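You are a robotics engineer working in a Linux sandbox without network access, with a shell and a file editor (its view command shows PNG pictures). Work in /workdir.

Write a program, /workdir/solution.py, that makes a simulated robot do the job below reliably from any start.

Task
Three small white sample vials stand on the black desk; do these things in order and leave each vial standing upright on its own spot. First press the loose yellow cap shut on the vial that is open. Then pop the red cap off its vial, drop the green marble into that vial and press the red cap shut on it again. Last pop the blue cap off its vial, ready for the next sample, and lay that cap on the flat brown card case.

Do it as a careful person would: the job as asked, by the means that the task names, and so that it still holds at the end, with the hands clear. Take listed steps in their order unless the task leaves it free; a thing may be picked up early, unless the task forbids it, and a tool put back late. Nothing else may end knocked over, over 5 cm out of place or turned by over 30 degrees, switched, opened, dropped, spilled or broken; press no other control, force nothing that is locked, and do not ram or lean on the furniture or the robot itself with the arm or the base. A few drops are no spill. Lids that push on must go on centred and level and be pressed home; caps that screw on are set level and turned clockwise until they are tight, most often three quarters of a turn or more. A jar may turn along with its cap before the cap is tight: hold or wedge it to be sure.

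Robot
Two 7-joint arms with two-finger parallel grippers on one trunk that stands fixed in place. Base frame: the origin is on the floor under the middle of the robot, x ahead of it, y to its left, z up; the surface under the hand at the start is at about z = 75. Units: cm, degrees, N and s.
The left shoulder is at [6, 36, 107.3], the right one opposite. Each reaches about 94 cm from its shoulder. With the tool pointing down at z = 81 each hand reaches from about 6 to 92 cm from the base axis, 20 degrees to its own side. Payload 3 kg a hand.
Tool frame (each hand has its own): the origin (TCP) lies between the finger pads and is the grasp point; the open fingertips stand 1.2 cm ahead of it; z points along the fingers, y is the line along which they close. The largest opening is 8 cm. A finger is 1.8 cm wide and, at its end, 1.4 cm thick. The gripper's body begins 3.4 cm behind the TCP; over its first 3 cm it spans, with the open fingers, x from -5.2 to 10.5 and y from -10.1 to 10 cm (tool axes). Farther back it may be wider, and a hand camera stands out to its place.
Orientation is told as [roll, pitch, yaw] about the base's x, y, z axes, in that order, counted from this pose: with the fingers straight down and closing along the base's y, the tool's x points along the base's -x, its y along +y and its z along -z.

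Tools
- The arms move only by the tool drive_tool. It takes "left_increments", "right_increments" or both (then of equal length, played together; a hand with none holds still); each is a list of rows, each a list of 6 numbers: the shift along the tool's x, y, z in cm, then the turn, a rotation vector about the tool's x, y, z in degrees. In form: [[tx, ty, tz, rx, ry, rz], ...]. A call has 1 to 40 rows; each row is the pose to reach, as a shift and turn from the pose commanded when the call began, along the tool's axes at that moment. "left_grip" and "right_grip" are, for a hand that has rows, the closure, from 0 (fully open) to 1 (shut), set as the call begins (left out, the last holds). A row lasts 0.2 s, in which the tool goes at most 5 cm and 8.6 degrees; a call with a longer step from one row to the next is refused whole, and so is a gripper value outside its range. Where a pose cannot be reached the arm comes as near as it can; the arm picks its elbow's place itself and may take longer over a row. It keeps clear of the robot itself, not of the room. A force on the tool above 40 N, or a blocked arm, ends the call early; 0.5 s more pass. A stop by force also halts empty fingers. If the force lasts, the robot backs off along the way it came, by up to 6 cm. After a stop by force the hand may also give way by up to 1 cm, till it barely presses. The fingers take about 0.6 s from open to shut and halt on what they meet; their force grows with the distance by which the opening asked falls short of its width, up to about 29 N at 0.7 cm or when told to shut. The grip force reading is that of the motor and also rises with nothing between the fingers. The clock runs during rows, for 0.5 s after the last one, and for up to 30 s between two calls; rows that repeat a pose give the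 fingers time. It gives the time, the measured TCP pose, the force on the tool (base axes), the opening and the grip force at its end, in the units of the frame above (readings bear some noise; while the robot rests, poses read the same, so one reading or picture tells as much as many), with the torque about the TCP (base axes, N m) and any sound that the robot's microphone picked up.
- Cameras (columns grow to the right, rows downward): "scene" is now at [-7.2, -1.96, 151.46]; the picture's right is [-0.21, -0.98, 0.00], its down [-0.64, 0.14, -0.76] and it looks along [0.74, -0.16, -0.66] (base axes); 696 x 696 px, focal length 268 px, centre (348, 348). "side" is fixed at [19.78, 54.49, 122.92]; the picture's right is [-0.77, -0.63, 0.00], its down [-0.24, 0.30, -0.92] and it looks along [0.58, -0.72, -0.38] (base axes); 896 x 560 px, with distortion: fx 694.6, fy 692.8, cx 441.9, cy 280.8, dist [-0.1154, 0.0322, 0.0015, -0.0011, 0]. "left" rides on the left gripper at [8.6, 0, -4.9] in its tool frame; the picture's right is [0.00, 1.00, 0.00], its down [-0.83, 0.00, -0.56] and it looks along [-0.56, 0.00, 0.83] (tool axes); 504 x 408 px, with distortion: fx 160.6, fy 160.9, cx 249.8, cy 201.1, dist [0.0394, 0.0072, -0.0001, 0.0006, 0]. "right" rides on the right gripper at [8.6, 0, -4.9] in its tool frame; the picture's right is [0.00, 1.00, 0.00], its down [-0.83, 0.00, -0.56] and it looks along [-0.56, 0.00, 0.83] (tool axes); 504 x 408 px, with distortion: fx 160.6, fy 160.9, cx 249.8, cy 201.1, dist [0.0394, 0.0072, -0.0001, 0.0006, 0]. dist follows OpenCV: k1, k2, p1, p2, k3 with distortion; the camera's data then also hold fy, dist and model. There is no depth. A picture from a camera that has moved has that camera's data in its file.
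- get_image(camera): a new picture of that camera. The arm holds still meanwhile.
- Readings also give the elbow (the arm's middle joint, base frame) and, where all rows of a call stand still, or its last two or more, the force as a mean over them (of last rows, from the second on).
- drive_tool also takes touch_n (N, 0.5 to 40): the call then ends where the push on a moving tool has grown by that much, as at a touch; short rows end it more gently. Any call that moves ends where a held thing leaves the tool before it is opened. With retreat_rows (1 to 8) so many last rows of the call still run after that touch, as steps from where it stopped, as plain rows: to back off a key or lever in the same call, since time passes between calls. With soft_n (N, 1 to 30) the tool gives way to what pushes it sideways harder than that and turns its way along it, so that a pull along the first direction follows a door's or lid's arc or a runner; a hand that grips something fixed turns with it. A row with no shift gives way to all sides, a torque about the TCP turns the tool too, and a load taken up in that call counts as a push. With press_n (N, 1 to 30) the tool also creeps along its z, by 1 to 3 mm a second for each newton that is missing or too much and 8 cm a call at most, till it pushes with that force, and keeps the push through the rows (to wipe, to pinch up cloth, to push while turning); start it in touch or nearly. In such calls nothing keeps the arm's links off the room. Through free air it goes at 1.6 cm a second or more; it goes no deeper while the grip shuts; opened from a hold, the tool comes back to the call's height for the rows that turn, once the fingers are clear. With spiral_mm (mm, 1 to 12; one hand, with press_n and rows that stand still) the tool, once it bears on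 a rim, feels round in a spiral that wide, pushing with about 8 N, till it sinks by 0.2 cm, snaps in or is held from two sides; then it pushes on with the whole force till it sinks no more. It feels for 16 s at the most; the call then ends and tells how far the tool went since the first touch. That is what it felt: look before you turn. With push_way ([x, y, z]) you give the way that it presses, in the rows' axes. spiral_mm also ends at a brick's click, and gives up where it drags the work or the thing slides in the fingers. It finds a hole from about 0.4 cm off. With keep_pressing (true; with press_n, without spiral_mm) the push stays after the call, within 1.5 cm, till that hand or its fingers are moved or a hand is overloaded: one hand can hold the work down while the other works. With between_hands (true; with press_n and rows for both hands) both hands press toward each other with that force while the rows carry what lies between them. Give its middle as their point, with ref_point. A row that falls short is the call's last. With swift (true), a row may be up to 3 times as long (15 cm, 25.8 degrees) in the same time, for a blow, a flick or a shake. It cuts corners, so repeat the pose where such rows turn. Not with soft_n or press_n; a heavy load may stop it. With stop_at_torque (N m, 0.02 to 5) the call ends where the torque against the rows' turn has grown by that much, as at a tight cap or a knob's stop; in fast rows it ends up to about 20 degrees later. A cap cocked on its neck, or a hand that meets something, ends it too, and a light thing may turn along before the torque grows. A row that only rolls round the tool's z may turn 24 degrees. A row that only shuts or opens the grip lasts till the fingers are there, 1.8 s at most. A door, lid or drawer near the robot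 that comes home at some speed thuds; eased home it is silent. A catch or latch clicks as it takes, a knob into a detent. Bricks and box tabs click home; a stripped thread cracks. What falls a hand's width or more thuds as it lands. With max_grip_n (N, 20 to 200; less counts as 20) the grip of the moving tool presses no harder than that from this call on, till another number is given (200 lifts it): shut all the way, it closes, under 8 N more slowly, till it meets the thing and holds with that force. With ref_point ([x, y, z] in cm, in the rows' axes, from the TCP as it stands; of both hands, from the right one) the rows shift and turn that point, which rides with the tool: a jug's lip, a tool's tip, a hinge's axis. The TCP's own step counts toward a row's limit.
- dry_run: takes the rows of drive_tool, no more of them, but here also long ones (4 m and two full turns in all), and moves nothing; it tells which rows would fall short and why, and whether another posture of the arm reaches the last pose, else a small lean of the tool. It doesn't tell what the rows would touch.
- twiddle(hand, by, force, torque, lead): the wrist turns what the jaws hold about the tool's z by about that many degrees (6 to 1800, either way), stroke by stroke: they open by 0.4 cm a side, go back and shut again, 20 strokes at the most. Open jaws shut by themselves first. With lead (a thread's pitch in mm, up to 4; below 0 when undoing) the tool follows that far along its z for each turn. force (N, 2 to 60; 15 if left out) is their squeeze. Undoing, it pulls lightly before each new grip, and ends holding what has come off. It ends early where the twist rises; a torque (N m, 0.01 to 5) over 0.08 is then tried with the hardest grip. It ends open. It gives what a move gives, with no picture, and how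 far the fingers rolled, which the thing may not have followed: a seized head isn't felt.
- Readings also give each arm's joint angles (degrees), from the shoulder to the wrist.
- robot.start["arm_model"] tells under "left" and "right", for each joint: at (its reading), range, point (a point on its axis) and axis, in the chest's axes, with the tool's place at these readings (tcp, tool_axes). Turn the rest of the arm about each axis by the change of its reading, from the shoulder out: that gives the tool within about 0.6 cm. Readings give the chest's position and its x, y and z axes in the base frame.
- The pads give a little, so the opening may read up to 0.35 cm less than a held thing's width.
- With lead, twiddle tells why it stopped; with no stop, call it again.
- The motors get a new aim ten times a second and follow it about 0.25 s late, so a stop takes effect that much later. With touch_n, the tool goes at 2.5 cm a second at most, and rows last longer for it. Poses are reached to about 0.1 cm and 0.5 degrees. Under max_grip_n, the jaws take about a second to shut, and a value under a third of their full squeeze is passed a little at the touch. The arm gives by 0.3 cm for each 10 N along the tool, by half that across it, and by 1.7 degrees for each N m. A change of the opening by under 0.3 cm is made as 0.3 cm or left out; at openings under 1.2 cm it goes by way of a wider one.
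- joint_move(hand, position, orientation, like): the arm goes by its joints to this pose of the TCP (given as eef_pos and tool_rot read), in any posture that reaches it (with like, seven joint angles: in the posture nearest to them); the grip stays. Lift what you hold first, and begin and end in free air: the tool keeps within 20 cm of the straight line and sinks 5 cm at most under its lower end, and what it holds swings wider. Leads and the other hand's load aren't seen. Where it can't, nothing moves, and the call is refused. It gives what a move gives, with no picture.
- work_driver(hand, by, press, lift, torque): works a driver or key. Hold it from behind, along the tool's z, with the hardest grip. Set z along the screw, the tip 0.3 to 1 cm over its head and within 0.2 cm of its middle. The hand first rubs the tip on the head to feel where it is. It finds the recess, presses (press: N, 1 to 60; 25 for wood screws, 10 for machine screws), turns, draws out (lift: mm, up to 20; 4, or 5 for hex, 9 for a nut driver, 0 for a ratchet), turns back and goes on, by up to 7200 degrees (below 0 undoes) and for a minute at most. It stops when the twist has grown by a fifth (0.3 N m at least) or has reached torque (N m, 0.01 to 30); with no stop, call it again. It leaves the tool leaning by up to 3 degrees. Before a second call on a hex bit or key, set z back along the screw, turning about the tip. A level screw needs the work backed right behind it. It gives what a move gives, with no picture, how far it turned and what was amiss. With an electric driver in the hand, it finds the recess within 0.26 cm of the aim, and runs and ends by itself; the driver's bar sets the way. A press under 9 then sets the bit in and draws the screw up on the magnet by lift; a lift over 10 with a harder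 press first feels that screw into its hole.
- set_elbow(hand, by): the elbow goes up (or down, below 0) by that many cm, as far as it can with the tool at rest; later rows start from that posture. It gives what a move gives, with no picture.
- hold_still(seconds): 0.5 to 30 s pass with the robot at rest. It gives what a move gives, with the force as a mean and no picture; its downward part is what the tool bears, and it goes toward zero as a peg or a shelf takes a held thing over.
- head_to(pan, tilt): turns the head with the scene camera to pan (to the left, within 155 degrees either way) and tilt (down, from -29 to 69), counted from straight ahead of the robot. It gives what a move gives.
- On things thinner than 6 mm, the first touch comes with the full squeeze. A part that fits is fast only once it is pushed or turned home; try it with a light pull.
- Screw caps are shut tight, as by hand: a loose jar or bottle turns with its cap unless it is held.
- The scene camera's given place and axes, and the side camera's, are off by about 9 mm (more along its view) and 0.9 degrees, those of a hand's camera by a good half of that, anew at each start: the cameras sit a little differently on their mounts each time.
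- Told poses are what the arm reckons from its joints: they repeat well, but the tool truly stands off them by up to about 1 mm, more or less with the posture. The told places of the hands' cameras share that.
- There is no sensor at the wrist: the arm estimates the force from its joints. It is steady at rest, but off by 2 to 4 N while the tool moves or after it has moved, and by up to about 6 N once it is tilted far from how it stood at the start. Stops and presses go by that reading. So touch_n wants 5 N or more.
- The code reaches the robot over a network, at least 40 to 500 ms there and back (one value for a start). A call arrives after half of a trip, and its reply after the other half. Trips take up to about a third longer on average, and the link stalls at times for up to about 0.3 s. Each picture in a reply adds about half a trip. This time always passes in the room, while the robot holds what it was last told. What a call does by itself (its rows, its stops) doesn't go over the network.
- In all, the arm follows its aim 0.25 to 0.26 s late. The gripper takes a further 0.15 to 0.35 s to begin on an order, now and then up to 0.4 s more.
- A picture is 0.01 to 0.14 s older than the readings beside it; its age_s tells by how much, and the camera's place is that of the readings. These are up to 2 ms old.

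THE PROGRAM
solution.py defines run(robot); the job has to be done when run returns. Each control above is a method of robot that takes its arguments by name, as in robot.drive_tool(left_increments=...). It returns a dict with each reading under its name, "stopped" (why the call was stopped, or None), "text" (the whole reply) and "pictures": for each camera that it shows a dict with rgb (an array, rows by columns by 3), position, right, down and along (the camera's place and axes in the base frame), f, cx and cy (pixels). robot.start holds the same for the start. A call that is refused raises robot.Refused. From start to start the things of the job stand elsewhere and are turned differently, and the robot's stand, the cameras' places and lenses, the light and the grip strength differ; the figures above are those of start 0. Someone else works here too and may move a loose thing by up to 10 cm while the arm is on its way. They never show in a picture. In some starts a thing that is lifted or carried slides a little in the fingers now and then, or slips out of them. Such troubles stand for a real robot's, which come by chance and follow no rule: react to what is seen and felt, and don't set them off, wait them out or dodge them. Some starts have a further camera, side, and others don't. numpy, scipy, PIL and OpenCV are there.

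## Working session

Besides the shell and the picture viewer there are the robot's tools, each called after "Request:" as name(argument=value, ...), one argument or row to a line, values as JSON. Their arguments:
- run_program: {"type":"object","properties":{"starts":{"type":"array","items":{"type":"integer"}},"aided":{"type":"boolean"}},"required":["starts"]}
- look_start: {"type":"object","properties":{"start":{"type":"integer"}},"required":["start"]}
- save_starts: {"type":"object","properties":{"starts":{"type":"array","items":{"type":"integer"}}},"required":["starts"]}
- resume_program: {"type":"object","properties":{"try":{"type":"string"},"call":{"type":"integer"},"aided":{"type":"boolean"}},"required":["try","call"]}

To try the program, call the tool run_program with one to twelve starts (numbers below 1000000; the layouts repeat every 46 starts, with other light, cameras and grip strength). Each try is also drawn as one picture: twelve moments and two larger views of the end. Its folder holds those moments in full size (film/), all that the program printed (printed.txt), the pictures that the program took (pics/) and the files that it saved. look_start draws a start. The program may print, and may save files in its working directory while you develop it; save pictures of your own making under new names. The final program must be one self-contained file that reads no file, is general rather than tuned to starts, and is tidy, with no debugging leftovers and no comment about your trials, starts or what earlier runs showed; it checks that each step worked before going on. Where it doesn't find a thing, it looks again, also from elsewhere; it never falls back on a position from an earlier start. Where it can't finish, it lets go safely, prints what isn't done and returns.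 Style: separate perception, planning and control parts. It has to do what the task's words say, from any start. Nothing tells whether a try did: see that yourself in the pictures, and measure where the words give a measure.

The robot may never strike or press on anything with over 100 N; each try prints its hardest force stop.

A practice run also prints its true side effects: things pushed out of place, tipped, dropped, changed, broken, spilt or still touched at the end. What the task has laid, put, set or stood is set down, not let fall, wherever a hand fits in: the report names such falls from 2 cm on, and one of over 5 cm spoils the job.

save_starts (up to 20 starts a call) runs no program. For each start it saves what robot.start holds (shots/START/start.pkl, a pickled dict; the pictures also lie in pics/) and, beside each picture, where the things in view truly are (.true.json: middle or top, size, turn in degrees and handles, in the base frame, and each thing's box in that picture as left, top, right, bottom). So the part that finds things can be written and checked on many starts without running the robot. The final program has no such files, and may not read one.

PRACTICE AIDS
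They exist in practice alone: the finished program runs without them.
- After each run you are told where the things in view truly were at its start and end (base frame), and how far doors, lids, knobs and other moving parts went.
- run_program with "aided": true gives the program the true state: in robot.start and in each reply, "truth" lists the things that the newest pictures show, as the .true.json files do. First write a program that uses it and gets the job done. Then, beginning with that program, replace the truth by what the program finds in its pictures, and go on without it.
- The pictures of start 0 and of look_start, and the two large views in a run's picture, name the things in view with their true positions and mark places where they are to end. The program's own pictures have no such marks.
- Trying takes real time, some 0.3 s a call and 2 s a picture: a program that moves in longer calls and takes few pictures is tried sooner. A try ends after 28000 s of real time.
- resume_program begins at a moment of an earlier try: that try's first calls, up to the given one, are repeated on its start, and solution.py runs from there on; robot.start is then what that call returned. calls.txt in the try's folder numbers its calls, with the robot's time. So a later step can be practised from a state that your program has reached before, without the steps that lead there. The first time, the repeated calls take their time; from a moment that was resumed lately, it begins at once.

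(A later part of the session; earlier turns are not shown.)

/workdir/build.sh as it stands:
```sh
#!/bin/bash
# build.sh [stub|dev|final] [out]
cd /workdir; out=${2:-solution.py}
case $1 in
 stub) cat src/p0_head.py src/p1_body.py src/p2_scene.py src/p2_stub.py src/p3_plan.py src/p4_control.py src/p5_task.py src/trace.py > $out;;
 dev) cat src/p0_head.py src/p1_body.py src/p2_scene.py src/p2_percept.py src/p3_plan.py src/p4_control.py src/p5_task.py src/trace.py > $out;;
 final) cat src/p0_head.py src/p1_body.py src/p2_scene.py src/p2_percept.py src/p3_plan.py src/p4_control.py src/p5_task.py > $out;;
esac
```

```bash
cd /workdir && cat src/p0_head.py src/p1_body.py src/p2_scene.py src/p2_stub.py
```

```text
"""Sample vials: shut the yellow cap, put the marble under the red one, lay the blue one on the card case.

The file has five parts: the robot's body (kinematics and shape), perception, planning, control
and the job itself. Units are cm, degrees and N; places are in the base frame unless said otherwise.
"""
import itertools
from collections import namedtuple

import cv2
import numpy as np
from scipy.optimize import least_squares
from scipy.spatial import ConvexHull
from scipy.spatial.distance import cdist
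from scipy.spatial.transform import Rotation

HANDS = ("left", "right")
COLOURS = ("yellow", "red", "blue")
UP = np.array([0.0, 0.0, 1.0])
LEVEL = np.array([1.0, 1.0, 0.0])

Shape = namedtuple("Shape", "radius height")
SHAPES = {"vial": Shape(1.2, 4.0), "cap": Shape(1.3, 0.9), "marble": Shape(0.8, 1.6)}
CARD_SIZE = np.array([6.5, 9.0, 1.2])
DESK_HEIGHT = 75.0


class Setback(Exception):
    """A step did not go as planned; it may work when tried afresh."""


def combinations(*values):
    """One array for each list of values; together they run through all combinations."""
    return [grid.ravel() for grid in np.meshgrid(*values, indexing="ij")]


def shape_of(name):
    return SHAPES[name.split()[-1]]


# ======================================================================================
# The robot's body
# ======================================================================================

Pose = namedtuple("Pose", "position rotation")
Box = namedtuple("Box", "centre half axes")

TOOL_DOWN = np.diag([-1.0, 1.0, -1.0])
FULL_OPENING = 8.0
CAMERA_SEAT = np.array([8.6, 0.0, -4.9])    # in the tool frame
SIGHT_LINE = np.array([-0.42, 0.0, 0.91])   # a direction in the tool frame that the camera sees well
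CORNERS = np.array(list(itertools.product((-1, 1), repeat=3)))


def other(hand):
    return HANDS[1 - HANDS.index(hand)]


def turn(vector):
    """Rotation matrix of a rotation vector in degrees."""
    return Rotation.from_rotvec(vector, degrees=True).as_matrix()


def heading(azimuth):
    """Level unit vector(s) at an azimuth."""
    angle = np.radians(azimuth)
    return np.stack([np.cos(angle), np.sin(angle), np.zeros_like(angle)], axis=-1)


def shifted(pose, shift):
    return Pose(pose.position + shift, pose.rotation)


def between(start, end, step, twist):
    """Poses on the straight way from start (left out) to end, at most step cm and twist degrees apart."""
    shift = end.position - start.position
    spin = Rotation.from_matrix(start.rotation.T @ end.rotation).as_rotvec(degrees=True)
    count = int(np.ceil(max(np.linalg.norm(shift) / step, np.linalg.norm(spin) / twist, 1)))
    return [Pose(start.position + part * shift, start.rotation @ turn(part * spin))
            for part in np.arange(1, count + 1) / count]


def box(centre, half, pitch=0.0):
    return Box(np.array(centre, float), np.array(half, float), turn([0, pitch, 0]))


PALM = [
    box((0, 0, -4.3), (1.85, 10.1, 0.9)),
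    box((0, 0, -6.1), (2.2, 10.1, 0.9)),
    box((0, 0, -8.0), (2.6, 10.1, 1.0)),
    box((0, 0, -10.1), (3.1, 10.1, 1.1)),
    box((-4.0, 0, -6.7), (1.2, 2.2, 1.9)),        # housing on the back of the hand
    box((9.5, 0, -7.2), (1.3, 1.4, 1.35), -34),   # camera
    box((5.4, 0, -8.7), (3.3, 0.6, 0.6), -22),    # camera stalk
    box((0, 0, -14.0), (4.4, 4.4, 3.0)),          # last link of the arm
    box((0, 0, -13.2), (3.0, 9.5, 2.2)),
]


def shanks(opening):
    return [box((0, side * (opening / 2 + 1.55), -2.1), (1.05, 1.05, 1.3)) for side in (-1, 1)]


def pads(opening):
    return [box((0, side * (opening / 2 + 0.7), 0.25), (0.88, 0.7, 0.9)) for side in (-1, 1)]


def hand_boxes(opening):
    """The shape of a hand in its tool frame."""
    return PALM + shanks(opening) + pads(opening)


def tip_drop(lean):
    """How far the fingertips' lowest point lies under the TCP when the hand leans."""
    angle = np.radians(np.abs(lean))
    return 1.2 * np.cos(angle) + 0.9 * np.sin(angle) - 0.08 * np.sin(2 * angle)


def box_corners(boxes):
    return np.vstack([(CORNERS * part.half) @ part.axes.T + part.centre for part in boxes])


def box_edges(boxes, spacing=1.0):
    """Points along the edges of the boxes."""
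    points = []
    for part in boxes:
        ticks = [np.linspace(-half, half, int(2 * half / spacing) + 2) for half in part.half]
        grid = np.stack(np.meshgrid(*ticks), axis=-1).reshape(-1, 3)
        on_edge = np.isclose(np.abs(grid), part.half).sum(axis=1) >= 2
        points.append(grid[on_edge] @ part.axes.T + part.centre)
    return np.vstack(points)


def box_distance(boxes, points):
    """Signed distance of each point from the nearest box."""
    nearest = np.inf
    for part in boxes:
        outside = np.abs((points - part.centre) @ part.axes) - part.half
        distance = np.linalg.norm(np.maximum(outside, 0), axis=-1) + np.minimum(outside.max(axis=-1), 0)
        nearest = np.minimum(nearest, distance)
    return nearest


class Arm:
    """Kinematics of one arm. All methods take a batch of postures or poses."""

    LINK_RADII = np.array([5.2, 5.3, 3.5, 4.5, 6.2, 6.2, 6.5, 4.8, 4.6, 4.8])
    REACHING = np.array([0.0, 30.0, 0.0, 90.0, 0.0, 60.0, 0.0])
    LEVER = 20.0

    def __init__(self, start, hand):
        model, chest = start["arm_model"][hand], np.array(start["chest position"])
        self.zero = np.array(model["at"])
        self.low, self.high = np.array(model["range"]).T
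        self.points = np.array(model["point"]) + chest
        self.axes = np.array(model["axis"])
        self.axes /= np.linalg.norm(self.axes, axis=1, keepdims=True)
        self.tool = Pose(np.array(model["tcp"]) + chest,
                         Rotation.from_matrix(np.array(model["tool_axes"]).T).as_matrix())
        self.shoulder = self.points[0]
        self.span = np.linalg.norm(np.diff(self.points[[0, 3, 4]], axis=0), axis=1).sum()
        self.inward = -np.sign(self.shoulder[1])

    def forward(self, joints):
        """The tool's poses, and a point and the direction of every joint axis."""
        rotation = np.tile(np.eye(3), (len(joints), 1, 1))
        offset = np.zeros((len(joints), 3))
        points, axes = [], []
        for point, axis, angle in zip(self.points, self.axes, np.radians(joints - self.zero).T):
            points.append(rotation @ point + offset)
            axes.append(rotation @ axis)
            skew = np.cross(np.eye(3), axis)
            rotation = rotation @ (np.eye(3) + np.multiply.outer(np.sin(angle), skew)
                                   + np.multiply.outer(1 - np.cos(angle), skew @ skew))
            offset = points[-1] - rotation @ point
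        tool = Pose(rotation @ self.tool.position + offset, rotation @ self.tool.rotation)
        return tool, np.stack(points, axis=1), np.stack(axes, axis=1)

    def pose(self, joints):
        """The tool's pose for a single posture."""
        tool = self.forward(joints[None])[0]
        return Pose(tool.position[0], tool.rotation[0])

    def refine(self, poses, joints, steps, free_roll=False):
        """Inverse kinematics from the given postures, with the elbow kept up: joints and what they miss by."""
        low, high = self.low + 3, self.high - 3
        if free_roll:
            low[6], high[6] = -np.inf, np.inf
        for step in range(steps + 1):
            tool, points, axes = self.forward(joints)
            twist = Rotation.from_matrix(poses.rotation @ tool.rotation.transpose(0, 2, 1)).as_rotvec()
            error = np.hstack([poses.position - tool.position, self.LEVER * twist])
            miss = np.linalg.norm(error, axis=1)
            if step == steps:
                return joints, miss
            effect = np.concatenate([np.cross(axes, tool.position[:, None] - points), self.LEVER * axes], axis=2)
            drift = np.zeros_like(joints)
            if step < steps / 2:
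                drift[:, 2] = -0.3 * np.radians(joints[:, 2])
            system = effect.transpose(0, 2, 1) @ effect + (0.1 + 2 * miss)[:, None, None] * np.eye(6)
            wanted = error - np.einsum("nji,nj->ni", effect, drift)
            change = np.degrees(drift + (effect @ np.linalg.solve(system, wanted[..., None]))[..., 0])
            change *= 20 / np.maximum(20, np.abs(change).max(axis=1, keepdims=True))
            joints = np.clip(joints + change, low, high)

    def solve(self, poses):
        """Natural postures for the poses, and what they miss by."""
        joints = np.tile(self.REACHING, (len(poses.position), 1))
        joints = self.refine(poses, joints, 24, free_roll=True)[0]
        middle = (self.low[6] + self.high[6]) / 2
        joints[:, 6] = (joints[:, 6] - middle + 180) % 360 - 180 + middle
        return self.refine(poses, joints, 24)

    def links(self, joints):
        """Centres of the balls (LINK_RADII) that cover the forearm and the wrist."""
        tool, points, axes = self.forward(joints)
        elbow, wrist, fingers = points[:, 3], points[:, 4], tool.rotation[:, :, 2]
        forearm = axes[:, 4] * np.sign(np.sum(axes[:, 4] * (wrist - elbow), axis=1, keepdims=True))
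        side = axes[:, 5] * self.inward
        knuckle = tool.position + fingers * np.sum((wrist - tool.position) * fingers, axis=1, keepdims=True)
        return np.stack([wrist, wrist + 8 * side, wrist - 9 * forearm + 9 * side, wrist - 16 * forearm + 5 * side,
                         wrist - 22 * forearm, wrist - 30 * forearm, elbow,
                         knuckle, knuckle - 4 * fingers, (wrist + knuckle) / 2], axis=1)

    def slack(self, joints):
        """What is left of the arm's stretch (cm) and of its joints' ranges (degrees)."""
        wrist = self.forward(joints)[1][:, 4]
        return (self.span - np.linalg.norm(wrist - self.shoulder, axis=1),
                np.minimum(joints - self.low, self.high - joints).min(axis=1))




# ======================================================================================
# Perception
# ======================================================================================

class Scene:
    """What is known of the desk and the things on it."""

    TALL_RADIUS = 1.5
    UNMAPPED_HEIGHT = 22.0    # the hands stay this far over the desk until they have seen what stands on it

    def __init__(self):
        self.desk = DESK_HEIGHT
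        self.places = {}                # the centre of each thing that is known to rest somewhere
        self.card_yaw = 0.0
        self.shut = {"red", "blue"}     # the colours of the caps that sit on their vials
        self.ground = []                # where things have been seen, so where the desk is free of furniture
        self.tall = np.zeros((0, 3))    # points of tall things nearby
        self.mapped = False

    @property
    def floor(self):
        return self.desk + (0.0 if self.mapped else self.UNMAPPED_HEIGHT)

    def middle(self):
        return np.append((np.min(self.ground, axis=0) + np.max(self.ground, axis=0))[:2] / 2, self.desk)

    def top(self, name):
        return self.places[name] + UP * shape_of(name).height / 2

    def expect(self, name, centre):
        self.places[name] = centre

    def forget(self, name):
        self.places.pop(name, None)

    def seat_cap(self, colour):
        self.shut.add(colour)
        self.expect(f"{colour} cap", self.top(f"{colour} vial") + UP * SHAPES["cap"].height / 2)

    def in_vial(self, name, vial):
        return (name in self.places and vial in self.places
                and np.linalg.norm((self.places[name] - self.places[vial]) * LEVEL) < SHAPES["vial"].radius)

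    def on_card(self, name):
        if name not in self.places or "card" not in self.places:
            return False
        offset = (self.places[name] - self.places["card"]) @ turn([0, 0, self.card_yaw])
        return all(np.abs(offset[:2]) < CARD_SIZE[:2] / 2 - shape_of(name).radius / 2)


class Eyes:
    """DEV: truth instead of pictures."""
    def __init__(self, robot):
        self.robot, self.scene, self.tablet, self.log = robot, Scene(), None, []
        self.lids = None; self.lastp = {}

    def take(self, truth, skip=None):
        seen = set(); sc = self.scene; got = {}
        lids = [np.array(t['centre']) for t in truth if t['name'] == 'sample vial lid']
        vials = [np.array(t['centre']) for t in truth if t['name'] == 'sample vial']
        if not self.lastp:
            lids.sort(key=lambda c: c[1]); vials.sort(key=lambda c: c[1])
            for c, v in zip(('yellow', 'blue', 'red'), vials): self.lastp[c + ' vial'] = v
            for l in lids:
                c = 'yellow' if l[2] < 77 else min(('red', 'blue'), key=lambda c: np.linalg.norm(self.lastp[c + ' vial'] - l))
                self.lastp[c + ' cap'] = l
            assert len(self.lastp) == 6
        from scipy.optimize import linear_sum_assignment
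        for kind, L in (('vial', vials), ('cap', lids)):
            if not L: continue
            C = np.array([[np.linalg.norm(self.lastp[f'{c} {kind}'] - l) ** .5 for c in COLOURS] for l in L])
            for i, j in zip(*linear_sum_assignment(C)): got[f'{COLOURS[j]} {kind}'] = L[i]
        for t in truth:
            if t['name'] == 'marble': got['marble'] = np.array(t['centre'])
            if t['name'] == 'card case': got['card'] = np.array(t['centre']); sc.card_yaw = t['yaw']
            if t['name'] == 'tablet' and self.tablet is None: self.tablet = np.array(t['centre'])
        self.lastp.update(got)
        for n, c in got.items():
            if n in skip: continue
            sc.places[n] = c; seen.add(n)
            if all(np.linalg.norm((g - c) * LEVEL) > 1 for g in sc.ground): sc.ground.append(c)
        return seen, got

    def glance(self):
        self.held = {}
        self.take(self.robot.start['truth'], ())

    def look(self, hand, pose, width, load):
        import pickle
        r = self.robot.get_image(camera=hand)
        self.held[hand] = load and load.name
        if load: self.lastp[load.name] = pose.position + pose.rotation @ load.centre
        seen, got = self.take(r['truth'], list(self.held.values()))
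        if load and load.name in got:
            c = (got[load.name] - pose.position) @ pose.rotation
            if np.linalg.norm(c - load.centre) > 0.15: print('load shifted', (c - load.centre).round(2))
            load = load._replace(centre=c)
        if 'pictures' in r:
            pickle.dump(dict(hand=hand, pose=tuple(pose), width=width, load=load and tuple(load), picture=r['pictures'][hand], truth=r['truth'], got=got, shut=set(self.scene.shut)), open(f'look{len(self.log):03d}.pkl', 'wb'))
        self.log.append(1)
        return seen, load

    def map_room(self):
        o = self.tablet - [50.1, -26.8, 85.1]; w = np.array([.515, .857, 0]); n = np.array([.857, -.515, 0]); t = np.radians(22)
        up = UP * np.cos(t) + n * np.sin(t); c = np.array([50.1, -26.8, 85.3]) + o - 0.5 * n
        self.scene.tall = np.array([c + a * w + b * up for a in np.linspace(-12.4, 12.4, 14) for b in np.linspace(-9.3, 9.3, 10)])
        self.scene.mapped = True
```

```bash
cd /workdir && cat src/p3_plan.py
```

```text
# ======================================================================================
# Planning
# ======================================================================================

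Stance = namedtuple("Stance", "hand pose joints")
Load = namedtuple("Load", "name centre lean")   # a held thing: centre in the tool frame, lean that keeps it level

FINGER_ROOM = 2.0     # by how much the open fingers are wider than what they take
TIP_GAP = 0.12        # between the fingertips and what a thing stands on
HOVER = 6.5           # height over a grip from which the hand comes down
LIFT = 2.5            # height over its seat at which a load is carried off and brought in
PEEK = 3.5            # how far a load stands back from its goal so that the camera sees both
BACK_OFF = 5.0        # distance from which the hand that holds a vial slides in


def attitude(facing, lean):
    """Tool rotation(s) with the camera toward an azimuth. A positive lean brings the camera on top."""
    ahead, angle = heading(facing), np.radians(lean)[..., None]
    x, z = ahead * np.cos(angle) + UP * np.sin(angle), ahead * np.sin(angle) - UP * np.cos(angle)
    return np.stack([x, np.cross(z, x), z], axis=-1)


def ahead_of(rotation):
    """The level direction that the hand faces."""
    return np.cross(UP, rotation[..., 1])


def lean_of(rotation):
    return np.degrees(np.arcsin(rotation[..., 2, 0]))


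def opening_for(name):
    return 2 * shape_of(name).radius + FINGER_ROOM


def pinch(foot, facing, lean, outreach=0.0):
    """Poses that take a thing with the lowest part of the pads, just over the point that it stands on."""
    angle = np.radians(np.abs(lean))
    reach = 0.7 * np.sign(lean) * np.maximum(1.2 * np.sin(angle) - 0.9 * np.cos(angle), 0) + outreach
    rise = tip_drop(lean) + TIP_GAP
    return Pose(foot - heading(facing) * reach[:, None] + UP * rise[:, None], attitude(facing, lean))


def resting_pose(load, foot, rotation):
    """The tool pose(s) at which the load, or else the fingers, just touch down with the load over the foot point."""
    shape, lean, offset = shape_of(load.name), lean_of(rotation), rotation @ load.centre
    tilt = np.radians(np.abs(lean - load.lean)) * (load.name != "marble")
    rise = np.maximum(shape.height / 2 * np.cos(tilt) + shape.radius * np.sin(tilt) - offset[..., 2], tip_drop(lean))
    return Pose(foot - offset * LEVEL + np.multiply.outer(rise, UP), rotation)


def delivery_detours(rotation):
    """Shifts from where a load touches down: to right above it, and to where it stands back from there."""
    return [UP * LIFT, UP * LIFT - PEEK * ahead_of(rotation)]


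def balls(centres, radius, comfort):
    """Obstacles as rows of centre, radius and the gap that is comfortable."""
    return np.column_stack([centres, np.broadcast_to(radius, len(centres)), np.full(len(centres), comfort)])


def cylinder_balls(centre, shape):
    core = min(shape.radius, shape.height / 2)
    axis = centre + np.outer(np.linspace(-1, 1, 4) * (shape.height / 2 - core), UP)
    rim = centre + UP * (shape.height / 2 - 0.2) + heading(np.arange(0, 360, 45)) * (shape.radius - 0.2)
    return np.vstack([balls(axis, core, 2.0), balls(rim, 0.3, 2.0)])


def card_points(centre, yaw, inset, spacing):
    """A grid of points over the card case, at the height of the given centre."""
    ticks = [np.linspace(-half, half, 2 * int(np.ceil(half / spacing)) + 1) for half in CARD_SIZE[:2] / 2 - inset]
    across, lengthwise = combinations(*ticks)
    return centre + np.outer(across, heading(yaw)) + np.outer(lengthwise, heading(yaw + 90))


def outside(hull, points):
    """How far the points lie outside a hull on the floor plan."""
    return (points[..., :2] @ hull.equations[:, :2].T + hull.equations[:, 2]).max(axis=-1)


def unease(gap, comfort):
    """Cost of passing something at a gap: nothing from the comfortable gap on, endless at a touch."""
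    return np.where(gap > 0.2, 2 * np.maximum(comfort / np.maximum(gap, 0.2) - 1, 0) ** 2, np.inf)


def tilt_cost(tilt):
    return np.where(np.abs(tilt) < 32, (tilt / 16) ** 2, np.inf)


class Planner:
    """Chooses hands, attitudes and routes that keep clear of the desk, the things and the other arm."""

    SWINGS = np.concatenate([np.arange(-12.0, 13.0, 3.0), np.arange(18.0, 343.0, 12.0)])
    GRIP_LEANS = np.array([-24.0, -12.0, 0.0, 12.0, 24.0, 33.0, 40.0, 46.0, 51.0])
    HOLD_LEANS = np.array([52.0, 58.0])
    PULL_LEANS = np.array([58.0, 64.0, 70.0])
    HOLD_OFFSET = (0.6, 2.7)    # the TCP stands this far behind a held vial's axis and over the desk
    PALM_CORNERS = box_corners(PALM)

    def __init__(self, arms, scene, postures):
        self.arms, self.scene, self.postures = arms, scene, postures

    # ---- what is in the way ----

    def obstacles(self, *ignored):
        """The things on the desk but the ignored ones."""
        parts = [balls(self.scene.tall, self.scene.TALL_RADIUS, 3.5)]
        for name, centre in self.scene.places.items():
            if name == "card":
                parts.append(balls(card_points(centre - 0.25 * UP, self.scene.card_yaw, 0.5, 1.3), 1.0, 1.0))
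            elif name not in ignored:
                parts.append(cylinder_balls(centre, shape_of(name)))
        return np.vstack(parts)

    def arm_balls(self, hand):
        arm, joints = self.arms[hand], self.postures[hand]
        pose = arm.pose(joints)
        shell = box_edges(hand_boxes(4.0), 2.5) @ pose.rotation.T + pose.position
        return np.vstack([balls(shell, 0.5, 2.0), balls(arm.links(joints[None])[0], arm.LINK_RADII, 2.0)])

    def outline(self, hand, joints):
        """Points that span the floor plan of the palm, then of the wrist, then of the rest of the arm."""
        arm = self.arms[hand]
        poses = arm.forward(joints)[0]
        rims = arm.links(joints)[:, :, None] + arm.LINK_RADII[:, None, None] * heading(np.arange(0, 360, 45))
        return (self.PALM_CORNERS @ poses.rotation.transpose(0, 2, 1) + poses.position[:, None],
                rims[:, :2].reshape(len(joints), -1, 3), rims[:, 2:].reshape(len(joints), -1, 3))

    def known_ground(self, *more):
        """The floor plan between the shoulders and the things of the job; furniture may stand beyond it."""
        return ConvexHull(np.vstack([[arm.shoulder for arm in self.arms.values()], self.scene.ground, *more])[:, :2])

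    def risk(self, hand, joints, poses, boxes, obstacles, caution=1.0):
        """Cost of each posture from its nearness to the obstacles and to the desk."""
        arm = self.arms[hand]
        links = arm.links(joints)
        centres, radii, comfort = obstacles[:, :3], obstacles[:, 3], obstacles[:, 4] * caution
        gaps = np.min([cdist(links[:, k], centres) - radius for k, radius in enumerate(arm.LINK_RADII)], axis=0)
        near = np.nonzero(cdist(poses.position, centres) < 20 + radii + comfort)
        local = np.einsum("nji,nj->ni", poses.rotation[near[0]], centres[near[1]] - poses.position[near[0]])
        gaps[near] = np.minimum(gaps[near], box_distance(boxes, local))
        palm_height = (poses.rotation[:, 2] @ self.PALM_CORNERS.T).min(axis=1) + poses.position[:, 2]
        wrist_height = (links[..., 2] - arm.LINK_RADII).min(axis=1)
        return (unease(gaps - radii, comfort).max(axis=1, initial=0)
                + unease(palm_height - self.scene.floor, 0.9 * caution)
                + unease(wrist_height - self.scene.floor, 1.2 * caution))

    def rate(self, hand, poses, detours, boxes, obstacles):
        """Cost and posture for each pose; the worst of the pose and its shifts by the detours counts."""
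        arm, ground = self.arms[hand], self.known_ground()
        joints, miss = arm.solve(poses)
        costs = np.where(miss < 0.3, 0.0, np.inf)
        for detour in [0.0] + detours:
            usable = np.isfinite(costs)
            if not usable.any():
                break
            moved = Pose((poses.position + detour)[usable], poses.rotation[usable])
            posture, miss = arm.refine(moved, joints[usable], 8)
            stretch, play = arm.slack(posture)
            strain = np.where(miss < 0.1, 6 * np.exp(-stretch / 0.6) + 4 * np.exp(-play / 6), np.inf)
            exposure = sum(0.4 * np.maximum(outside(ground, part).max(axis=1) - 4, 0)
                           for part in self.outline(hand, posture)[:2])
            costs[usable] = np.maximum(costs[usable],
                                       strain + exposure + self.risk(hand, posture, moved, boxes, obstacles))
        return costs, joints

    def bearing(self, hand, point):
        """The azimuth of a point from the hand's shoulder."""
        line = point - self.arms[hand].shoulder
        return np.degrees(np.arctan2(line[..., 1], line[..., 0]))

    @staticmethod
    def stance(hand, poses, joints, index):
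        return Stance(hand, Pose(poses.position[index], poses.rotation[index]), joints[index])

    @staticmethod
    def cheapest(options, purpose):
        """The plan of the cheapest of the options, which are (cost, plan)."""
        cost, plan = min(options, key=lambda option: option[0])
        if not np.isfinite(cost):
            raise Setback(f"no way to {purpose}")
        return plan

    # ---- grips ----

    def rate_delivery(self, hand, poses, name):
        """Cost and posture for each pose at which the named thing touches down."""
        return self.rate(hand, poses, delivery_detours(poses.rotation), PALM + shanks(opening_for(name)),
                         self.obstacles(name))

    def pick(self, name, goals, level):
        """The grip on a thing from which the same hand can bring it, level or not, to one of the goals."""
        swing, lean, outreach = combinations(self.SWINGS, self.GRIP_LEANS, [0.0, 0.3] if name == "marble" else [0.0])
        foot = self.scene.places[name] - UP * shape_of(name).height / 2
        tilt = lean[:, None] - lean
        tilting = np.where(tilt == 0, 0, np.inf) if level else tilt_cost(tilt)
        poor_view = ((lean - 38) / 35) ** 2
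        options = []
        for hand in HANDS:
            grips = pinch(foot, self.bearing(hand, foot) + swing, lean, outreach)
            costs, joints = self.rate(hand, grips, [UP * HOVER], hand_boxes(opening_for(name)), self.obstacles(name))
            onward = np.inf
            for goal in goals:
                puts = pinch(goal, self.bearing(hand, goal) + swing, lean, outreach)
                put_costs, put_joints = self.rate_delivery(hand, puts, name)
                turning = 0.015 * cdist(joints, put_joints, "chebyshev")
                onward = np.minimum(onward, (put_costs + tilting + turning).min(axis=1))
            costs += onward + poor_view + 3 * outreach
            options.append((costs.min(), self.stance(hand, grips, joints, costs.argmin())))
        return self.cheapest(options, f"take the {name} to its place")

    def put(self, hand, load, goals, penalties, level=False):
        """The stance that brings a load down, level or not, on one of the goals (foot points), and that goal."""
        leans = [load.lean] + [lean for lean in self.GRIP_LEANS if 3 < abs(lean - load.lean) < 32 and not level]
        index, swing, lean = combinations(np.arange(len(goals)), self.SWINGS, leans)
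        poses = resting_pose(load, goals[index], attitude(self.bearing(hand, goals[index]) + swing, lean))
        costs, joints = self.rate_delivery(hand, poses, load.name)
        costs += penalties[index] + tilt_cost(lean - load.lean) + 0.015 * np.abs(joints - self.postures[hand]).max(axis=1)
        best = costs.argmin()
        return self.cheapest([(costs[best], (self.stance(hand, poses, joints, best), goals[index[best]]))],
                             f"put the {load.name} down")

    def pop(self, colour):
        """Stances of the hand that holds a vial and of the one that pulls its cap, facing each other."""
        vial, cap = f"{colour} vial", f"{colour} cap"
        mouth, obstacles = self.scene.top(vial), self.obstacles(vial, cap)
        hold_facing, hold_lean = combinations(np.arange(-180.0, 180.0, 5.0), self.HOLD_LEANS)
        pull_facing, pull_lean = combinations(np.arange(-180.0, 180.0, 5.0), self.PULL_LEANS)
        back, height = self.HOLD_OFFSET
        holds = Pose(mouth - back * heading(hold_facing) + (height - SHAPES["vial"].height) * UP,
                     attitude(hold_facing, hold_lean))
        pulls = pinch(mouth, pull_facing, pull_lean)
        skew = np.abs((pull_facing - hold_facing[:, None]) % 360 - 180)
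        crowding, gaps = np.full(skew.shape, np.inf), {}
        for i, j in zip(*np.nonzero(skew <= 40)):
            key = (hold_lean[i], pull_lean[j], skew[i, j])
            if key not in gaps:
                gaps[key] = self.hand_gap(Pose(holds.position[i], holds.rotation[i]),
                                          Pose(pulls.position[j], pulls.rotation[j]))
            crowding[i, j] = unease(gaps[key], 2.0)
        retreat, boxes, options = -BACK_OFF * heading(hold_facing), hand_boxes(opening_for(cap)), []
        for holder, puller in (HANDS, HANDS[::-1]):
            hold_costs, hold_joints = self.rate(holder, holds, [retreat / 2, retreat, retreat + UP * HOVER],
                                                boxes, obstacles)
            pull_costs, pull_joints = self.rate(puller, pulls, [UP * HOVER], boxes, obstacles)
            costs = hold_costs[:, None] + pull_costs + crowding
            i, j = np.unravel_index(costs.argmin(), costs.shape)
            options.append((costs[i, j], (self.stance(holder, holds, hold_joints, i),
                                          self.stance(puller, pulls, pull_joints, j))))
        return self.cheapest(options, f"get both hands to the {vial}")

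    @staticmethod
    def hand_gap(hold, pull):
        """The least gap between the two hands, pads left out, before and after a cap has come off."""
        boxes = PALM + shanks(opening_for("cap"))
        shell = box_edges(boxes)
        return min(box_distance(boxes, (shell @ a.rotation.T + a.position - b.position) @ b.rotation).min()
                   for raised in (pull, shifted(pull, UP * 1.5)) for a, b in ((hold, raised), (raised, hold)))

    # ---- places to put a thing ----

    def free_spots(self, near):
        """Foot points on the desk among the things, clear of all of them, and what speaks against each."""
        others, things = self.obstacles(), ConvexHull(np.array(self.scene.ground)[:, :2])
        east, north = combinations(*[np.arange(-16.0, 16.1, 2.0)] * 2)
        spots = np.column_stack([near[0] + east, near[1] + north, np.full(len(east), self.scene.desk)])
        room = (cdist(spots[:, :2], others[:, :2]) - others[:, 3]).min(axis=1)
        penalties = unease(room - 2.0, 2.5) + unease(1.0 - outside(things, spots), 1.5) + np.hypot(east, north) / 6
        keep = np.argsort(penalties)[:16]
        return spots[keep], penalties[keep]

    def card_spots(self):
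        """Foot points on the card case at which a cap lies wholly on it, and what speaks against each."""
        top = self.scene.places["card"] + UP * CARD_SIZE[2] / 2
        spots = card_points(top, self.scene.card_yaw, SHAPES["cap"].radius + 0.4, 1.6)
        return spots, np.linalg.norm(spots - top, axis=1) ** 2 / 3

    # ---- free motion ----

    def nearby(self, stance, shift):
        """The stance shifted, in the same kind of posture."""
        pose = shifted(stance.pose, shift)
        joints = self.arms[stance.hand].refine(Pose(pose.position[None], pose.rotation[None]), stance.joints[None], 12)
        return Stance(stance.hand, pose, joints[0][0])

    def parking(self, hand):
        """A stance high up before the shoulder, out of the way of the work."""
        arm = self.arms[hand]
        position = arm.shoulder + [38.0, 5.0 * arm.inward, 2.0]
        joints = arm.solve(Pose(position[None], TOOL_DOWN[None]))[0][0]
        joints[6] = np.clip(self.postures[hand][6], arm.low[6] + 10, arm.high[6] - 10)
        return Stance(hand, arm.pose(joints), joints)

    def viewpoint(self, hand, target, swing, lean, height):
        """A stance from which the hand's camera sees the target. It faces about swing degrees off the arm's line."""
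        offsets, backs = combinations(np.arange(-45.0, 46.0, 15.0), np.arange(0.0, 21.0, 4.0))
        bearing = self.bearing(hand, target)
        rotations = attitude(bearing + swing + offsets, np.full(len(offsets), lean))
        sight = rotations @ SIGHT_LINE
        eyes = target + sight * (height / sight[:, 2:]) - np.outer(backs, heading(bearing))
        poses = Pose(eyes - rotations @ CAMERA_SEAT, rotations)
        costs, joints = self.rate(hand, poses, [], hand_boxes(FULL_OPENING), self.obstacles())
        costs += (offsets / 30) ** 2 + (backs / 8) ** 2
        return self.cheapest([(costs.min(), self.stance(hand, poses, joints, costs.argmin()))], "look at the desk")

    def route(self, goal, opening, load=None):
        """Postures to pass on the way to a stance, with the joints turning evenly from one to the next.

        The arm keeps off the obstacles, and within the floor plan that its two end postures span.
        """
        hand, arm, here = goal.hand, self.arms[goal.hand], self.postures[goal.hand]
        boxes = hand_boxes(opening) + ([box(load.centre, [shape_of(load.name).radius] * 3)] if load else [])
        obstacles = np.vstack([self.obstacles(), self.arm_balls(other(hand))])
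        ground = self.known_ground(*np.concatenate(self.outline(hand, np.array([here, goal.joints])), axis=1))

        def leg_cost(start, end):
            count = int(np.ceil(np.abs(end - start).max() / 3))
            if count == 0:
                return 0.0
            joints = start + np.outer(np.arange(0.5, count) / count, end - start)
            beyond = np.maximum(outside(ground, np.concatenate(self.outline(hand, joints), axis=1)).max(axis=1), 0)
            risk = self.risk(hand, joints, arm.forward(joints)[0], boxes, obstacles, caution=1.6)
            return np.sum(0.3 + risk + 2 * beyond ** 2)

        def lifts(stance):
            homeward = -heading(self.bearing(hand, stance.pose.position))
            raised = [self.nearby(stance, UP * up + homeward * back).joints
                      for up, back in ((4, 0), (4, 7), (10, 4), (18, 8), (20, 18), (28, 12))]
            return [(joints, leg_cost(stance.joints, joints)) for joints in [stance.joints] + raised]

        pairs = itertools.product(lifts(Stance(hand, arm.pose(here), here)), lifts(goal))
        return self.cheapest([(first + leg_cost(leave, arrive) + last, [leave, arrive, goal.joints])
                              for (leave, first), (arrive, last) in pairs], f"move the {hand} hand")
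```

```bash
cd /workdir && cat src/p4_control.py src/p5_task.py src/trace.py
```

```text
# ======================================================================================
# Control
# ======================================================================================

class Driver:
    """Moves the arms, and keeps the latest readings and the pose that each hand was last told."""

    HOP = np.array([25.0, 25.0, 30.0, 30.0, 45.0, 45.0, 60.0])   # the most that each joint turns in one call
    GUARD = 12.0        # a push of so many N ends a careful move
    MOST_FORCE = 31.0   # a cap is not pressed or pulled on from here

    def __init__(self, robot, arms):
        self.robot, self.arms, self.readings = robot, arms, robot.start
        self.postures, self.aims = {}, {}
        self.note(robot.start, {hand: self.pose(hand) for hand in HANDS})

    def note(self, readings, aims):
        self.readings = readings
        self.postures.update({hand: np.array(readings[f"{hand}_joint angles"]) for hand in HANDS})
        self.aims.update({hand: self.pose(hand) for hand in aims} if readings["stopped"] else aims)
        if readings["stopped"]:
            raise Setback(f"a move was cut short ({readings['stopped']})")

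    def pose(self, hand):
        rotation = Rotation.from_euler("xyz", self.readings[f"{hand}_tool_rot"], degrees=True).as_matrix()
        return Pose(np.array(self.readings[f"{hand}_eef_pos"]), rotation @ TOOL_DOWN)

    def lag(self, hand):
        """The way from where the hand is to where it was told to be."""
        return self.aims[hand].position - self.pose(hand).position

    def width(self, hand):
        return self.readings[f"{hand}_width"]

    def lifting_force(self, hand):
        return self.readings[f"{hand}_ft_force"][2]

    def heard(self, sound):
        return any(sound in line for line in self.readings["text"].splitlines() if line.startswith("heard"))

    def drive(self, paths, **options):
        """Take one or both hands through their lists of closely spaced poses."""
        for hand, path in paths.items():
            start = self.aims[hand]
            options[f"{hand}_increments"] = [
                np.concatenate([(pose.position - start.position) @ start.rotation,
                                Rotation.from_matrix(start.rotation.T @ pose.rotation).as_rotvec(degrees=True)]).tolist()
                for pose in path]
        self.note(self.robot.drive_tool(**options), {hand: path[-1] for hand, path in paths.items()})

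    def grip(self, hand, opening):
        if abs(opening - self.width(hand)) > 0.25:
            self.drive({hand: [self.aims[hand]] * 2}, **{f"{hand}_grip": 1 - opening / FULL_OPENING})

    def move(self, hand, *corners, step=1.5, **options):
        """Go in straight lines through the poses."""
        ends = zip([self.aims[hand], *corners], corners)
        self.drive({hand: [pose for start, end in ends for pose in between(start, end, step, 4.0)]}, **options)

    def ease(self, hand, goal):
        """Go straight to a pose, slowly and ready to stop at a touch."""
        if np.linalg.norm(goal.position - self.aims[hand].position) > 0.05:
            self.move(hand, goal, step=0.45, touch_n=self.GUARD)
        if np.linalg.norm(self.lag(hand)) > 0.4 or "leant on" in self.readings["text"]:
            raise Setback(f"the {hand} arm is hindered")

    def travel(self, goal, postures):
        """Go through free air to a stance, in hops short enough to stay on the planned way."""
        hand, hops = goal.hand, []
        for start, end in zip([self.postures[hand]] + postures, postures):
            count = int(np.ceil((np.abs(end - start) / self.HOP).max() - 0.05))
            hops += list(np.linspace(start, end, count + 1)[1:])
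        stops = [(self.arms[hand].pose(joints), joints) for joints in hops[:-1]] + [(goal.pose, goal.joints)]
        for pose, joints in stops:
            angles = Rotation.from_matrix(pose.rotation @ TOOL_DOWN).as_euler("xyz", degrees=True)
            try:
                readings = self.robot.joint_move(hand=hand, position=pose.position.tolist(),
                                                 orientation=angles.tolist(), like=joints.tolist())
            except self.robot.Refused as refusal:
                raise Setback(f"the {hand} arm cannot go there ({refusal})") from refusal
            self.note(readings, {hand: pose})

    def strain(self, steps, sound, play):
        """Shift hands up or down step by step, each on its line, until the sound is heard; then let the force off.

        It ends unheard at the greatest force, or when a hand has gone further than the play. Tells if it was heard.
        """
        starts = {hand: self.aims[hand] for hand in steps}
        idle = {hand: self.lifting_force(hand) for hand in steps}
        for _ in range(24):
            gone = {hand: self.pose(hand).position - starts[hand].position for hand in steps}
            if any(abs(self.lifting_force(hand) - idle[hand]) > self.MOST_FORCE or abs(gone[hand][2]) > play
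                   for hand in steps):
                break
            self.drive({hand: [shifted(self.aims[hand], step * UP - 0.6 * gone[hand] * LEVEL)]
                        for hand, step in steps.items()})
            if self.heard(sound):
                break
        heard = self.heard(sound)
        self.drive({hand: [shifted(start, (self.pose(hand).position - start.position) * UP)] * 2
                    for hand, start in starts.items()})
        return heard

    def press_until_snap(self, hand):
        return self.strain({hand: -0.2}, "snap", play=0.9)

    def pull_until_pop(self, holder, puller):
        """Draw the cap up while the holder keeps the vial down on the desk."""
        return self.strain({holder: -0.16, puller: 0.16}, "pop", play=1.0)


# ======================================================================================
# The job
# ======================================================================================

class Job:
    """The steps of the job, each checked and, after a setback, tried afresh."""

    ATTEMPTS = 6
    SURVEY = [(110, 0, 33), (180, -15, 33), (260, 0, 33), (0, 30, 37)]    # swing, lean and height of the views
    CLOSE_LOOKS = [(0, 35, 20), (180, 0, 20), (90, 15, 24), (270, 15, 24)]

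    def __init__(self, robot):
        arms = {hand: Arm(robot.start, hand) for hand in HANDS}
        self.driver = Driver(robot, arms)
        self.eyes = Eyes(robot)
        self.scene = self.eyes.scene
        self.planner = Planner(arms, self.scene, self.driver.postures)
        self.loads = dict.fromkeys(HANDS)
        self.ways_out = {}     # for each hand in a tight place, in the order they went in, the poses to leave by

    # ---- getting about ----

    def go(self, stance):
        self.driver.travel(stance, self.planner.route(stance, self.driver.width(stance.hand), self.loads[stance.hand]))

    def park(self, hand):
        stance = self.planner.parking(hand)
        if np.linalg.norm(stance.pose.position - self.driver.aims[hand].position) > 2:
            self.go(stance)

    def back_out(self, hand):
        """Leave a tight place the way the hand came."""
        if hand in self.ways_out:
            self.driver.move(hand, *reversed(self.ways_out.pop(hand)))

    def look(self, hand):
        """Update the scene and the place of the hand's load from the hand's camera; tells what was seen."""
        seen, self.loads[hand] = self.eyes.look(hand, self.driver.aims[hand], self.driver.width(hand), self.loads[hand])
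        return seen

    def survey(self):
        """Look over the desk from high up with both hands, to find the things and gauge the cameras."""
        self.eyes.glance()
        for hand in HANDS:
            self.park(other(hand))
            for view in self.SURVEY:
                self.go(self.planner.viewpoint(hand, self.scene.middle(), *view))
                self.look(hand)
        self.eyes.map_room()

    def find(self, name):
        """Make sure of a thing's place, looking from all round if it has gone."""
        for hand, view in itertools.product(HANDS, self.SURVEY + self.CLOSE_LOOKS):
            if name in self.scene.places:
                return
            try:
                stance = self.planner.viewpoint(hand, self.scene.middle(), *view)
            except Setback:
                continue
            self.park(other(hand))
            self.go(stance)
            self.look(hand)
        if name not in self.scene.places:
            raise Setback(f"the {name} is nowhere to be seen")

    def drift(self, hand, name, planned):
        """Look at a thing and tell how far it is from where it was planned for, which must be little."""
        if name not in self.look(hand):
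            self.scene.forget(name)
            raise Setback(f"the {name} is not where it was")
        shift = self.scene.places[name] - planned
        if np.linalg.norm(shift) > 1.0:
            raise Setback(f"the {name} has moved")
        return shift

    # ---- handling ----

    def approach(self, grip, name, planned, standoffs):
        """Bring the open fingers round a thing by way of the standoffs, looking at it before each stage."""
        hand = grip.hand
        self.driver.grip(hand, opening_for(name))
        self.go(self.planner.nearby(grip, standoffs[0]))
        for standoff in standoffs[1:] + [0.0]:
            self.ways_out.setdefault(hand, []).append(self.driver.aims[hand])
            self.driver.ease(hand, shifted(grip.pose, self.drift(hand, name, planned) + standoff))

    def clasp(self, grip, name, planned, held):
        """Centre the fingers once more by the thing with that name, and shut them on the thing to be held."""
        self.driver.ease(grip.hand, shifted(grip.pose, self.drift(grip.hand, name, planned)))
        self.driver.grip(grip.hand, 0.0)
        if not self.holds(grip.hand, held):
            raise Setback(f"the fingers missed the {held}")

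    def holds(self, hand, name):
        return abs(self.driver.width(hand) + 0.15 - 2 * shape_of(name).radius) < 0.35

    def take_up(self, hand, name, pose):
        """Note that the thing that was gripped at this pose now rides with the hand."""
        self.loads[hand] = Load(name, (self.scene.places[name] - pose.position) @ pose.rotation, lean_of(pose.rotation))
        self.scene.forget(name)
        self.ways_out[hand] = [shifted(pose, LIFT * UP)]

    def let_go(self, hand):
        load, pose = self.loads[hand], self.driver.aims[hand]
        self.driver.grip(hand, opening_for(load.name))
        self.loads[hand] = None
        return pose.position + pose.rotation @ load.centre

    def pick(self, name, goals, level=False):
        """Lift a thing off the desk with the hand that suits it and the goals; tells which hand."""
        self.find(name)
        grip, planned = self.planner.pick(name, goals, level), self.scene.places[name]
        self.park(other(grip.hand))
        self.approach(grip, name, planned, [HOVER * UP, 2.0 * UP])
        self.clasp(grip, name, planned, name)
        self.take_up(grip.hand, name, self.driver.aims[grip.hand])
        self.back_out(grip.hand)
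        return grip.hand

    def carry(self, hand, target, plan):
        """Bring the load just over the goal that plan chooses, afresh if the target thing has moved meanwhile.

        Tells the pose at which the load touches down.
        """
        for _ in range(3):
            if target:
                self.find(target)
            planned = self.scene.places.get(target)
            stance, goal = plan()
            rotation = stance.pose.rotation
            above, peek = delivery_detours(rotation)
            self.go(self.planner.nearby(stance, peek))
            try:
                goal = goal + (self.drift(hand, target, planned) if target else 0)
            except Setback:
                continue
            down = resting_pose(self.loads[hand], goal, rotation)
            self.ways_out[hand] = [shifted(down, peek), shifted(down, above)]
            self.driver.move(hand, shifted(down, above), shifted(down, 0.8 * UP), step=1.0)
            self.look(hand)
            if not self.holds(hand, self.loads[hand].name):
                raise Setback(f"the {self.loads[hand].name} has slipped out")
            return resting_pose(self.loads[hand], goal, rotation)
        raise Setback(f"the {target} does not stay in one place")

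    def carry_to_vial(self, name, vial):
        """Pick up a thing and hold it over the mouth of a vial; tells the hand and the pose of touching down."""
        self.find(vial)
        level = name != "marble"
        hand = self.pick(name, [self.scene.top(vial)], level)
        return hand, self.carry(hand, vial, lambda: self.planner.put(
            hand, self.loads[hand], self.scene.top(vial)[None], np.zeros(1), level))

    def set_down(self, hand, on_card=False):
        """Lay the load on the card case, or on a free spot of the desk nearby."""
        name = self.loads[hand].name

        def plan():
            spots = self.planner.card_spots() if on_card else self.planner.free_spots(self.driver.aims[hand].position)
            return self.planner.put(hand, self.loads[hand], *spots)

        self.driver.ease(hand, shifted(self.carry(hand, "card" if on_card else None, plan), 0.05 * UP))
        self.scene.expect(name, self.let_go(hand))
        self.back_out(hand)
        if name not in self.look(hand):
            self.scene.forget(name)

    # ---- the steps ----

    def close_vial(self, colour):
        hand, seat = self.carry_to_vial(f"{colour} cap", f"{colour} vial")
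        self.driver.ease(hand, shifted(seat, 0.2 * UP))
        if not self.driver.press_until_snap(hand):
            raise Setback(f"the {colour} cap did not snap shut")
        self.scene.seat_cap(colour)
        self.let_go(hand)
        self.back_out(hand)
        self.look(hand)

    def open_vial(self, colour, onto_card=False):
        vial, cap = f"{colour} vial", f"{colour} cap"
        self.find(cap)
        hold, pull = self.planner.pop(colour)
        planned, retreat = self.scene.places[cap], -BACK_OFF * ahead_of(hold.pose.rotation)
        self.park(hold.hand)
        self.approach(pull, cap, planned, [HOVER * UP, 2.0 * UP])
        self.approach(hold, cap, planned, [retreat + HOVER * UP, retreat])
        self.clasp(hold, cap, planned, vial)
        self.clasp(pull, cap, planned, cap)
        gripped = self.driver.aims[pull.hand]
        if not self.driver.pull_until_pop(hold.hand, pull.hand):
            raise Setback(f"the {cap} did not come off")
        self.scene.shut.remove(colour)
        self.take_up(pull.hand, cap, gripped)
        self.driver.grip(hold.hand, opening_for(vial))
        self.back_out(hold.hand)
        self.park(hold.hand)
        self.back_out(pull.hand)
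        self.set_down(pull.hand, onto_card and self.reaches_card(pull.hand))

    def reaches_card(self, hand):
        try:
            self.planner.put(hand, self.loads[hand], *self.planner.card_spots())
        except Setback:
            return False
        return True

    def drop_marble(self):
        hand, mouth = self.carry_to_vial("marble", "red vial")
        self.driver.ease(hand, shifted(mouth, 0.1 * UP))
        self.let_go(hand)
        self.back_out(hand)
        self.look(hand)

    def lay_on_card(self, name):
        self.find("card")
        spots, penalties = self.planner.card_spots()
        nearest = [min(spots, key=lambda spot: np.linalg.norm(spot - arm.shoulder)) for arm in self.planner.arms.values()]
        self.set_down(self.pick(name, [spots[penalties.argmin()]] + nearest), on_card=True)

    def recover(self):
        """After a setback: let go of what is not carried, leave the tight places and put down what is."""
        for hand in reversed(list(self.ways_out)):
            self.free_fingers(hand)
            self.back_out(hand)
        for hand in HANDS:
            self.free_fingers(hand)
            if self.loads[hand]:
                self.park(other(hand))
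                self.set_down(hand)

    def free_fingers(self, hand):
        if self.loads[hand] and not self.holds(hand, self.loads[hand].name):
            self.loads[hand] = None
        if not self.loads[hand] and self.driver.width(hand) < 3.4:
            self.driver.grip(hand, opening_for("vial"))

    def steps(self):
        """What is to be done, how to tell that it is, and how to do it."""
        scene = self.scene
        return [
            ("find the things on the desk", lambda: scene.mapped, self.survey),
            ("press the yellow cap shut", lambda: "yellow" in scene.shut, lambda: self.close_vial("yellow")),
            ("pop the red cap off", lambda: "red" not in scene.shut, lambda: self.open_vial("red")),
            ("drop the marble into the red cap's vial", lambda: scene.in_vial("marble", "red vial"), self.drop_marble),
            ("press the red cap shut", lambda: "red" in scene.shut, lambda: self.close_vial("red")),
            ("pop the blue cap off", lambda: "blue" not in scene.shut, lambda: self.open_vial("blue", onto_card=True)),
            ("lay the blue cap on the card case", lambda: scene.on_card("blue cap"), lambda: self.lay_on_card("blue cap")),
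            ("take the hands clear", self.parked, lambda: [self.park(hand) for hand in HANDS]),
        ]

    def parked(self):
        return all(np.linalg.norm(self.planner.parking(hand).pose.position - self.driver.aims[hand].position) <= 2
                   for hand in HANDS)

    def attempt(self, action):
        """Run an action; a setback is reported, not raised."""
        try:
            action()
            return True
        except Setback as setback:
            print(f"Setback: {setback}.")
            return False

    def achieve(self, done, action):
        for _ in range(self.ATTEMPTS):
            if done():
                return True
            if not self.attempt(action):
                any(self.attempt(self.recover) for _ in range(3))
        return done()

    def run(self):
        steps = self.steps()
        for index, (_, done, action) in enumerate(steps):
            if not self.achieve(done, action):
                for hand in HANDS:
                    self.attempt(lambda: self.park(hand))
                print("Not done: " + "; ".join(step[0] for step in steps[index:]) + ".")
                return
        print("The job is done.")


def run(robot):
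    Job(robot).run()


# DEV trace
_run = run
class _Spy:
    def __init__(s, r): s.r = r; s.start = r.start; s.Refused = r.Refused; s.f = open('trace.txt', 'w'); s.n = 0; s.looks = 0
    def __getattr__(s, name):
        def call(**k):
            import inspect, pickle
            s.n += 1
            where = '/'.join(f.function for f in inspect.stack()[1:9][::-1] if f.function not in ('<lambda>', 'attempt', 'achieve', 'run', 'drive', '<genexpr>', '<listcomp>', '_run'))
            try: r = getattr(s.r, name)(**k)
            except s.Refused as e: print(s.n, where, 'REFUSED', e, file=s.f, flush=True); raise
            if name == 'get_image':
                print(s.n, where, 'image', k, file=s.f, flush=True); return r
            hs = [h for h in HANDS if h + '_increments' in k or k.get('hand') == h]
            if name == 'drive_tool' and len(hs) == 1: k['like'] = 0
            extra = [l for l in r['text'].split('\n') if l and not l.startswith(('t:', 'left_', 'right_', 'chest', 'head pan')) and 'joints allow' not in l]
            print(s.n, r['t'], where, *[(h[0], r[h + '_eef_pos'], r[h + '_ft_force'], r[h + '_width'], r[h + '_grip_force']) for h in hs],
                  *([np.round(np.array(r[hs[0] + '_joint angles']) - k['like']).astype(int)] if 'like' in k else []), r['stopped'] or '', *extra, file=s.f, flush=True)
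            for l in extra:
                if not l.startswith('heard: pop') and not l.startswith('heard: snap'): print('call', s.n, where, l[:150])
            s.last = r
            return r
        return call
def run(robot):
    import time
    t = time.process_time(); spy = _Spy(robot)
    PLANS.clear(); _run(spy); print('; '.join(PLANS)); print('calls', spy.n, 'robot time', spy.last['t'], 'cpu %.0f' % (time.process_time() - t))
def _describe(st):
    a = ahead_of(st.pose.rotation)
    return f"{st.hand[0]}({np.degrees(np.arctan2(a[1], a[0])):.0f},{lean_of(st.pose.rotation):.0f})"
PLANS = []
def _wrap(name):
    f = getattr(Planner, name)
    def g(self, *a, **k):
        r = f(self, *a, **k)
        PLANS.append(name + ' ' + ' '.join(_describe(x) for x in ([r] if isinstance(r, Stance) else r) if isinstance(x, Stance)))
        return r
    setattr(Planner, name, g)
for _n in ('pick', 'put', 'pop'): _wrap(_n)
```

```bash
cd /workdir && ./build.sh stub && python -c "import ast;ast.parse(open('solution.py').read())"
```

```text
(no output)
```

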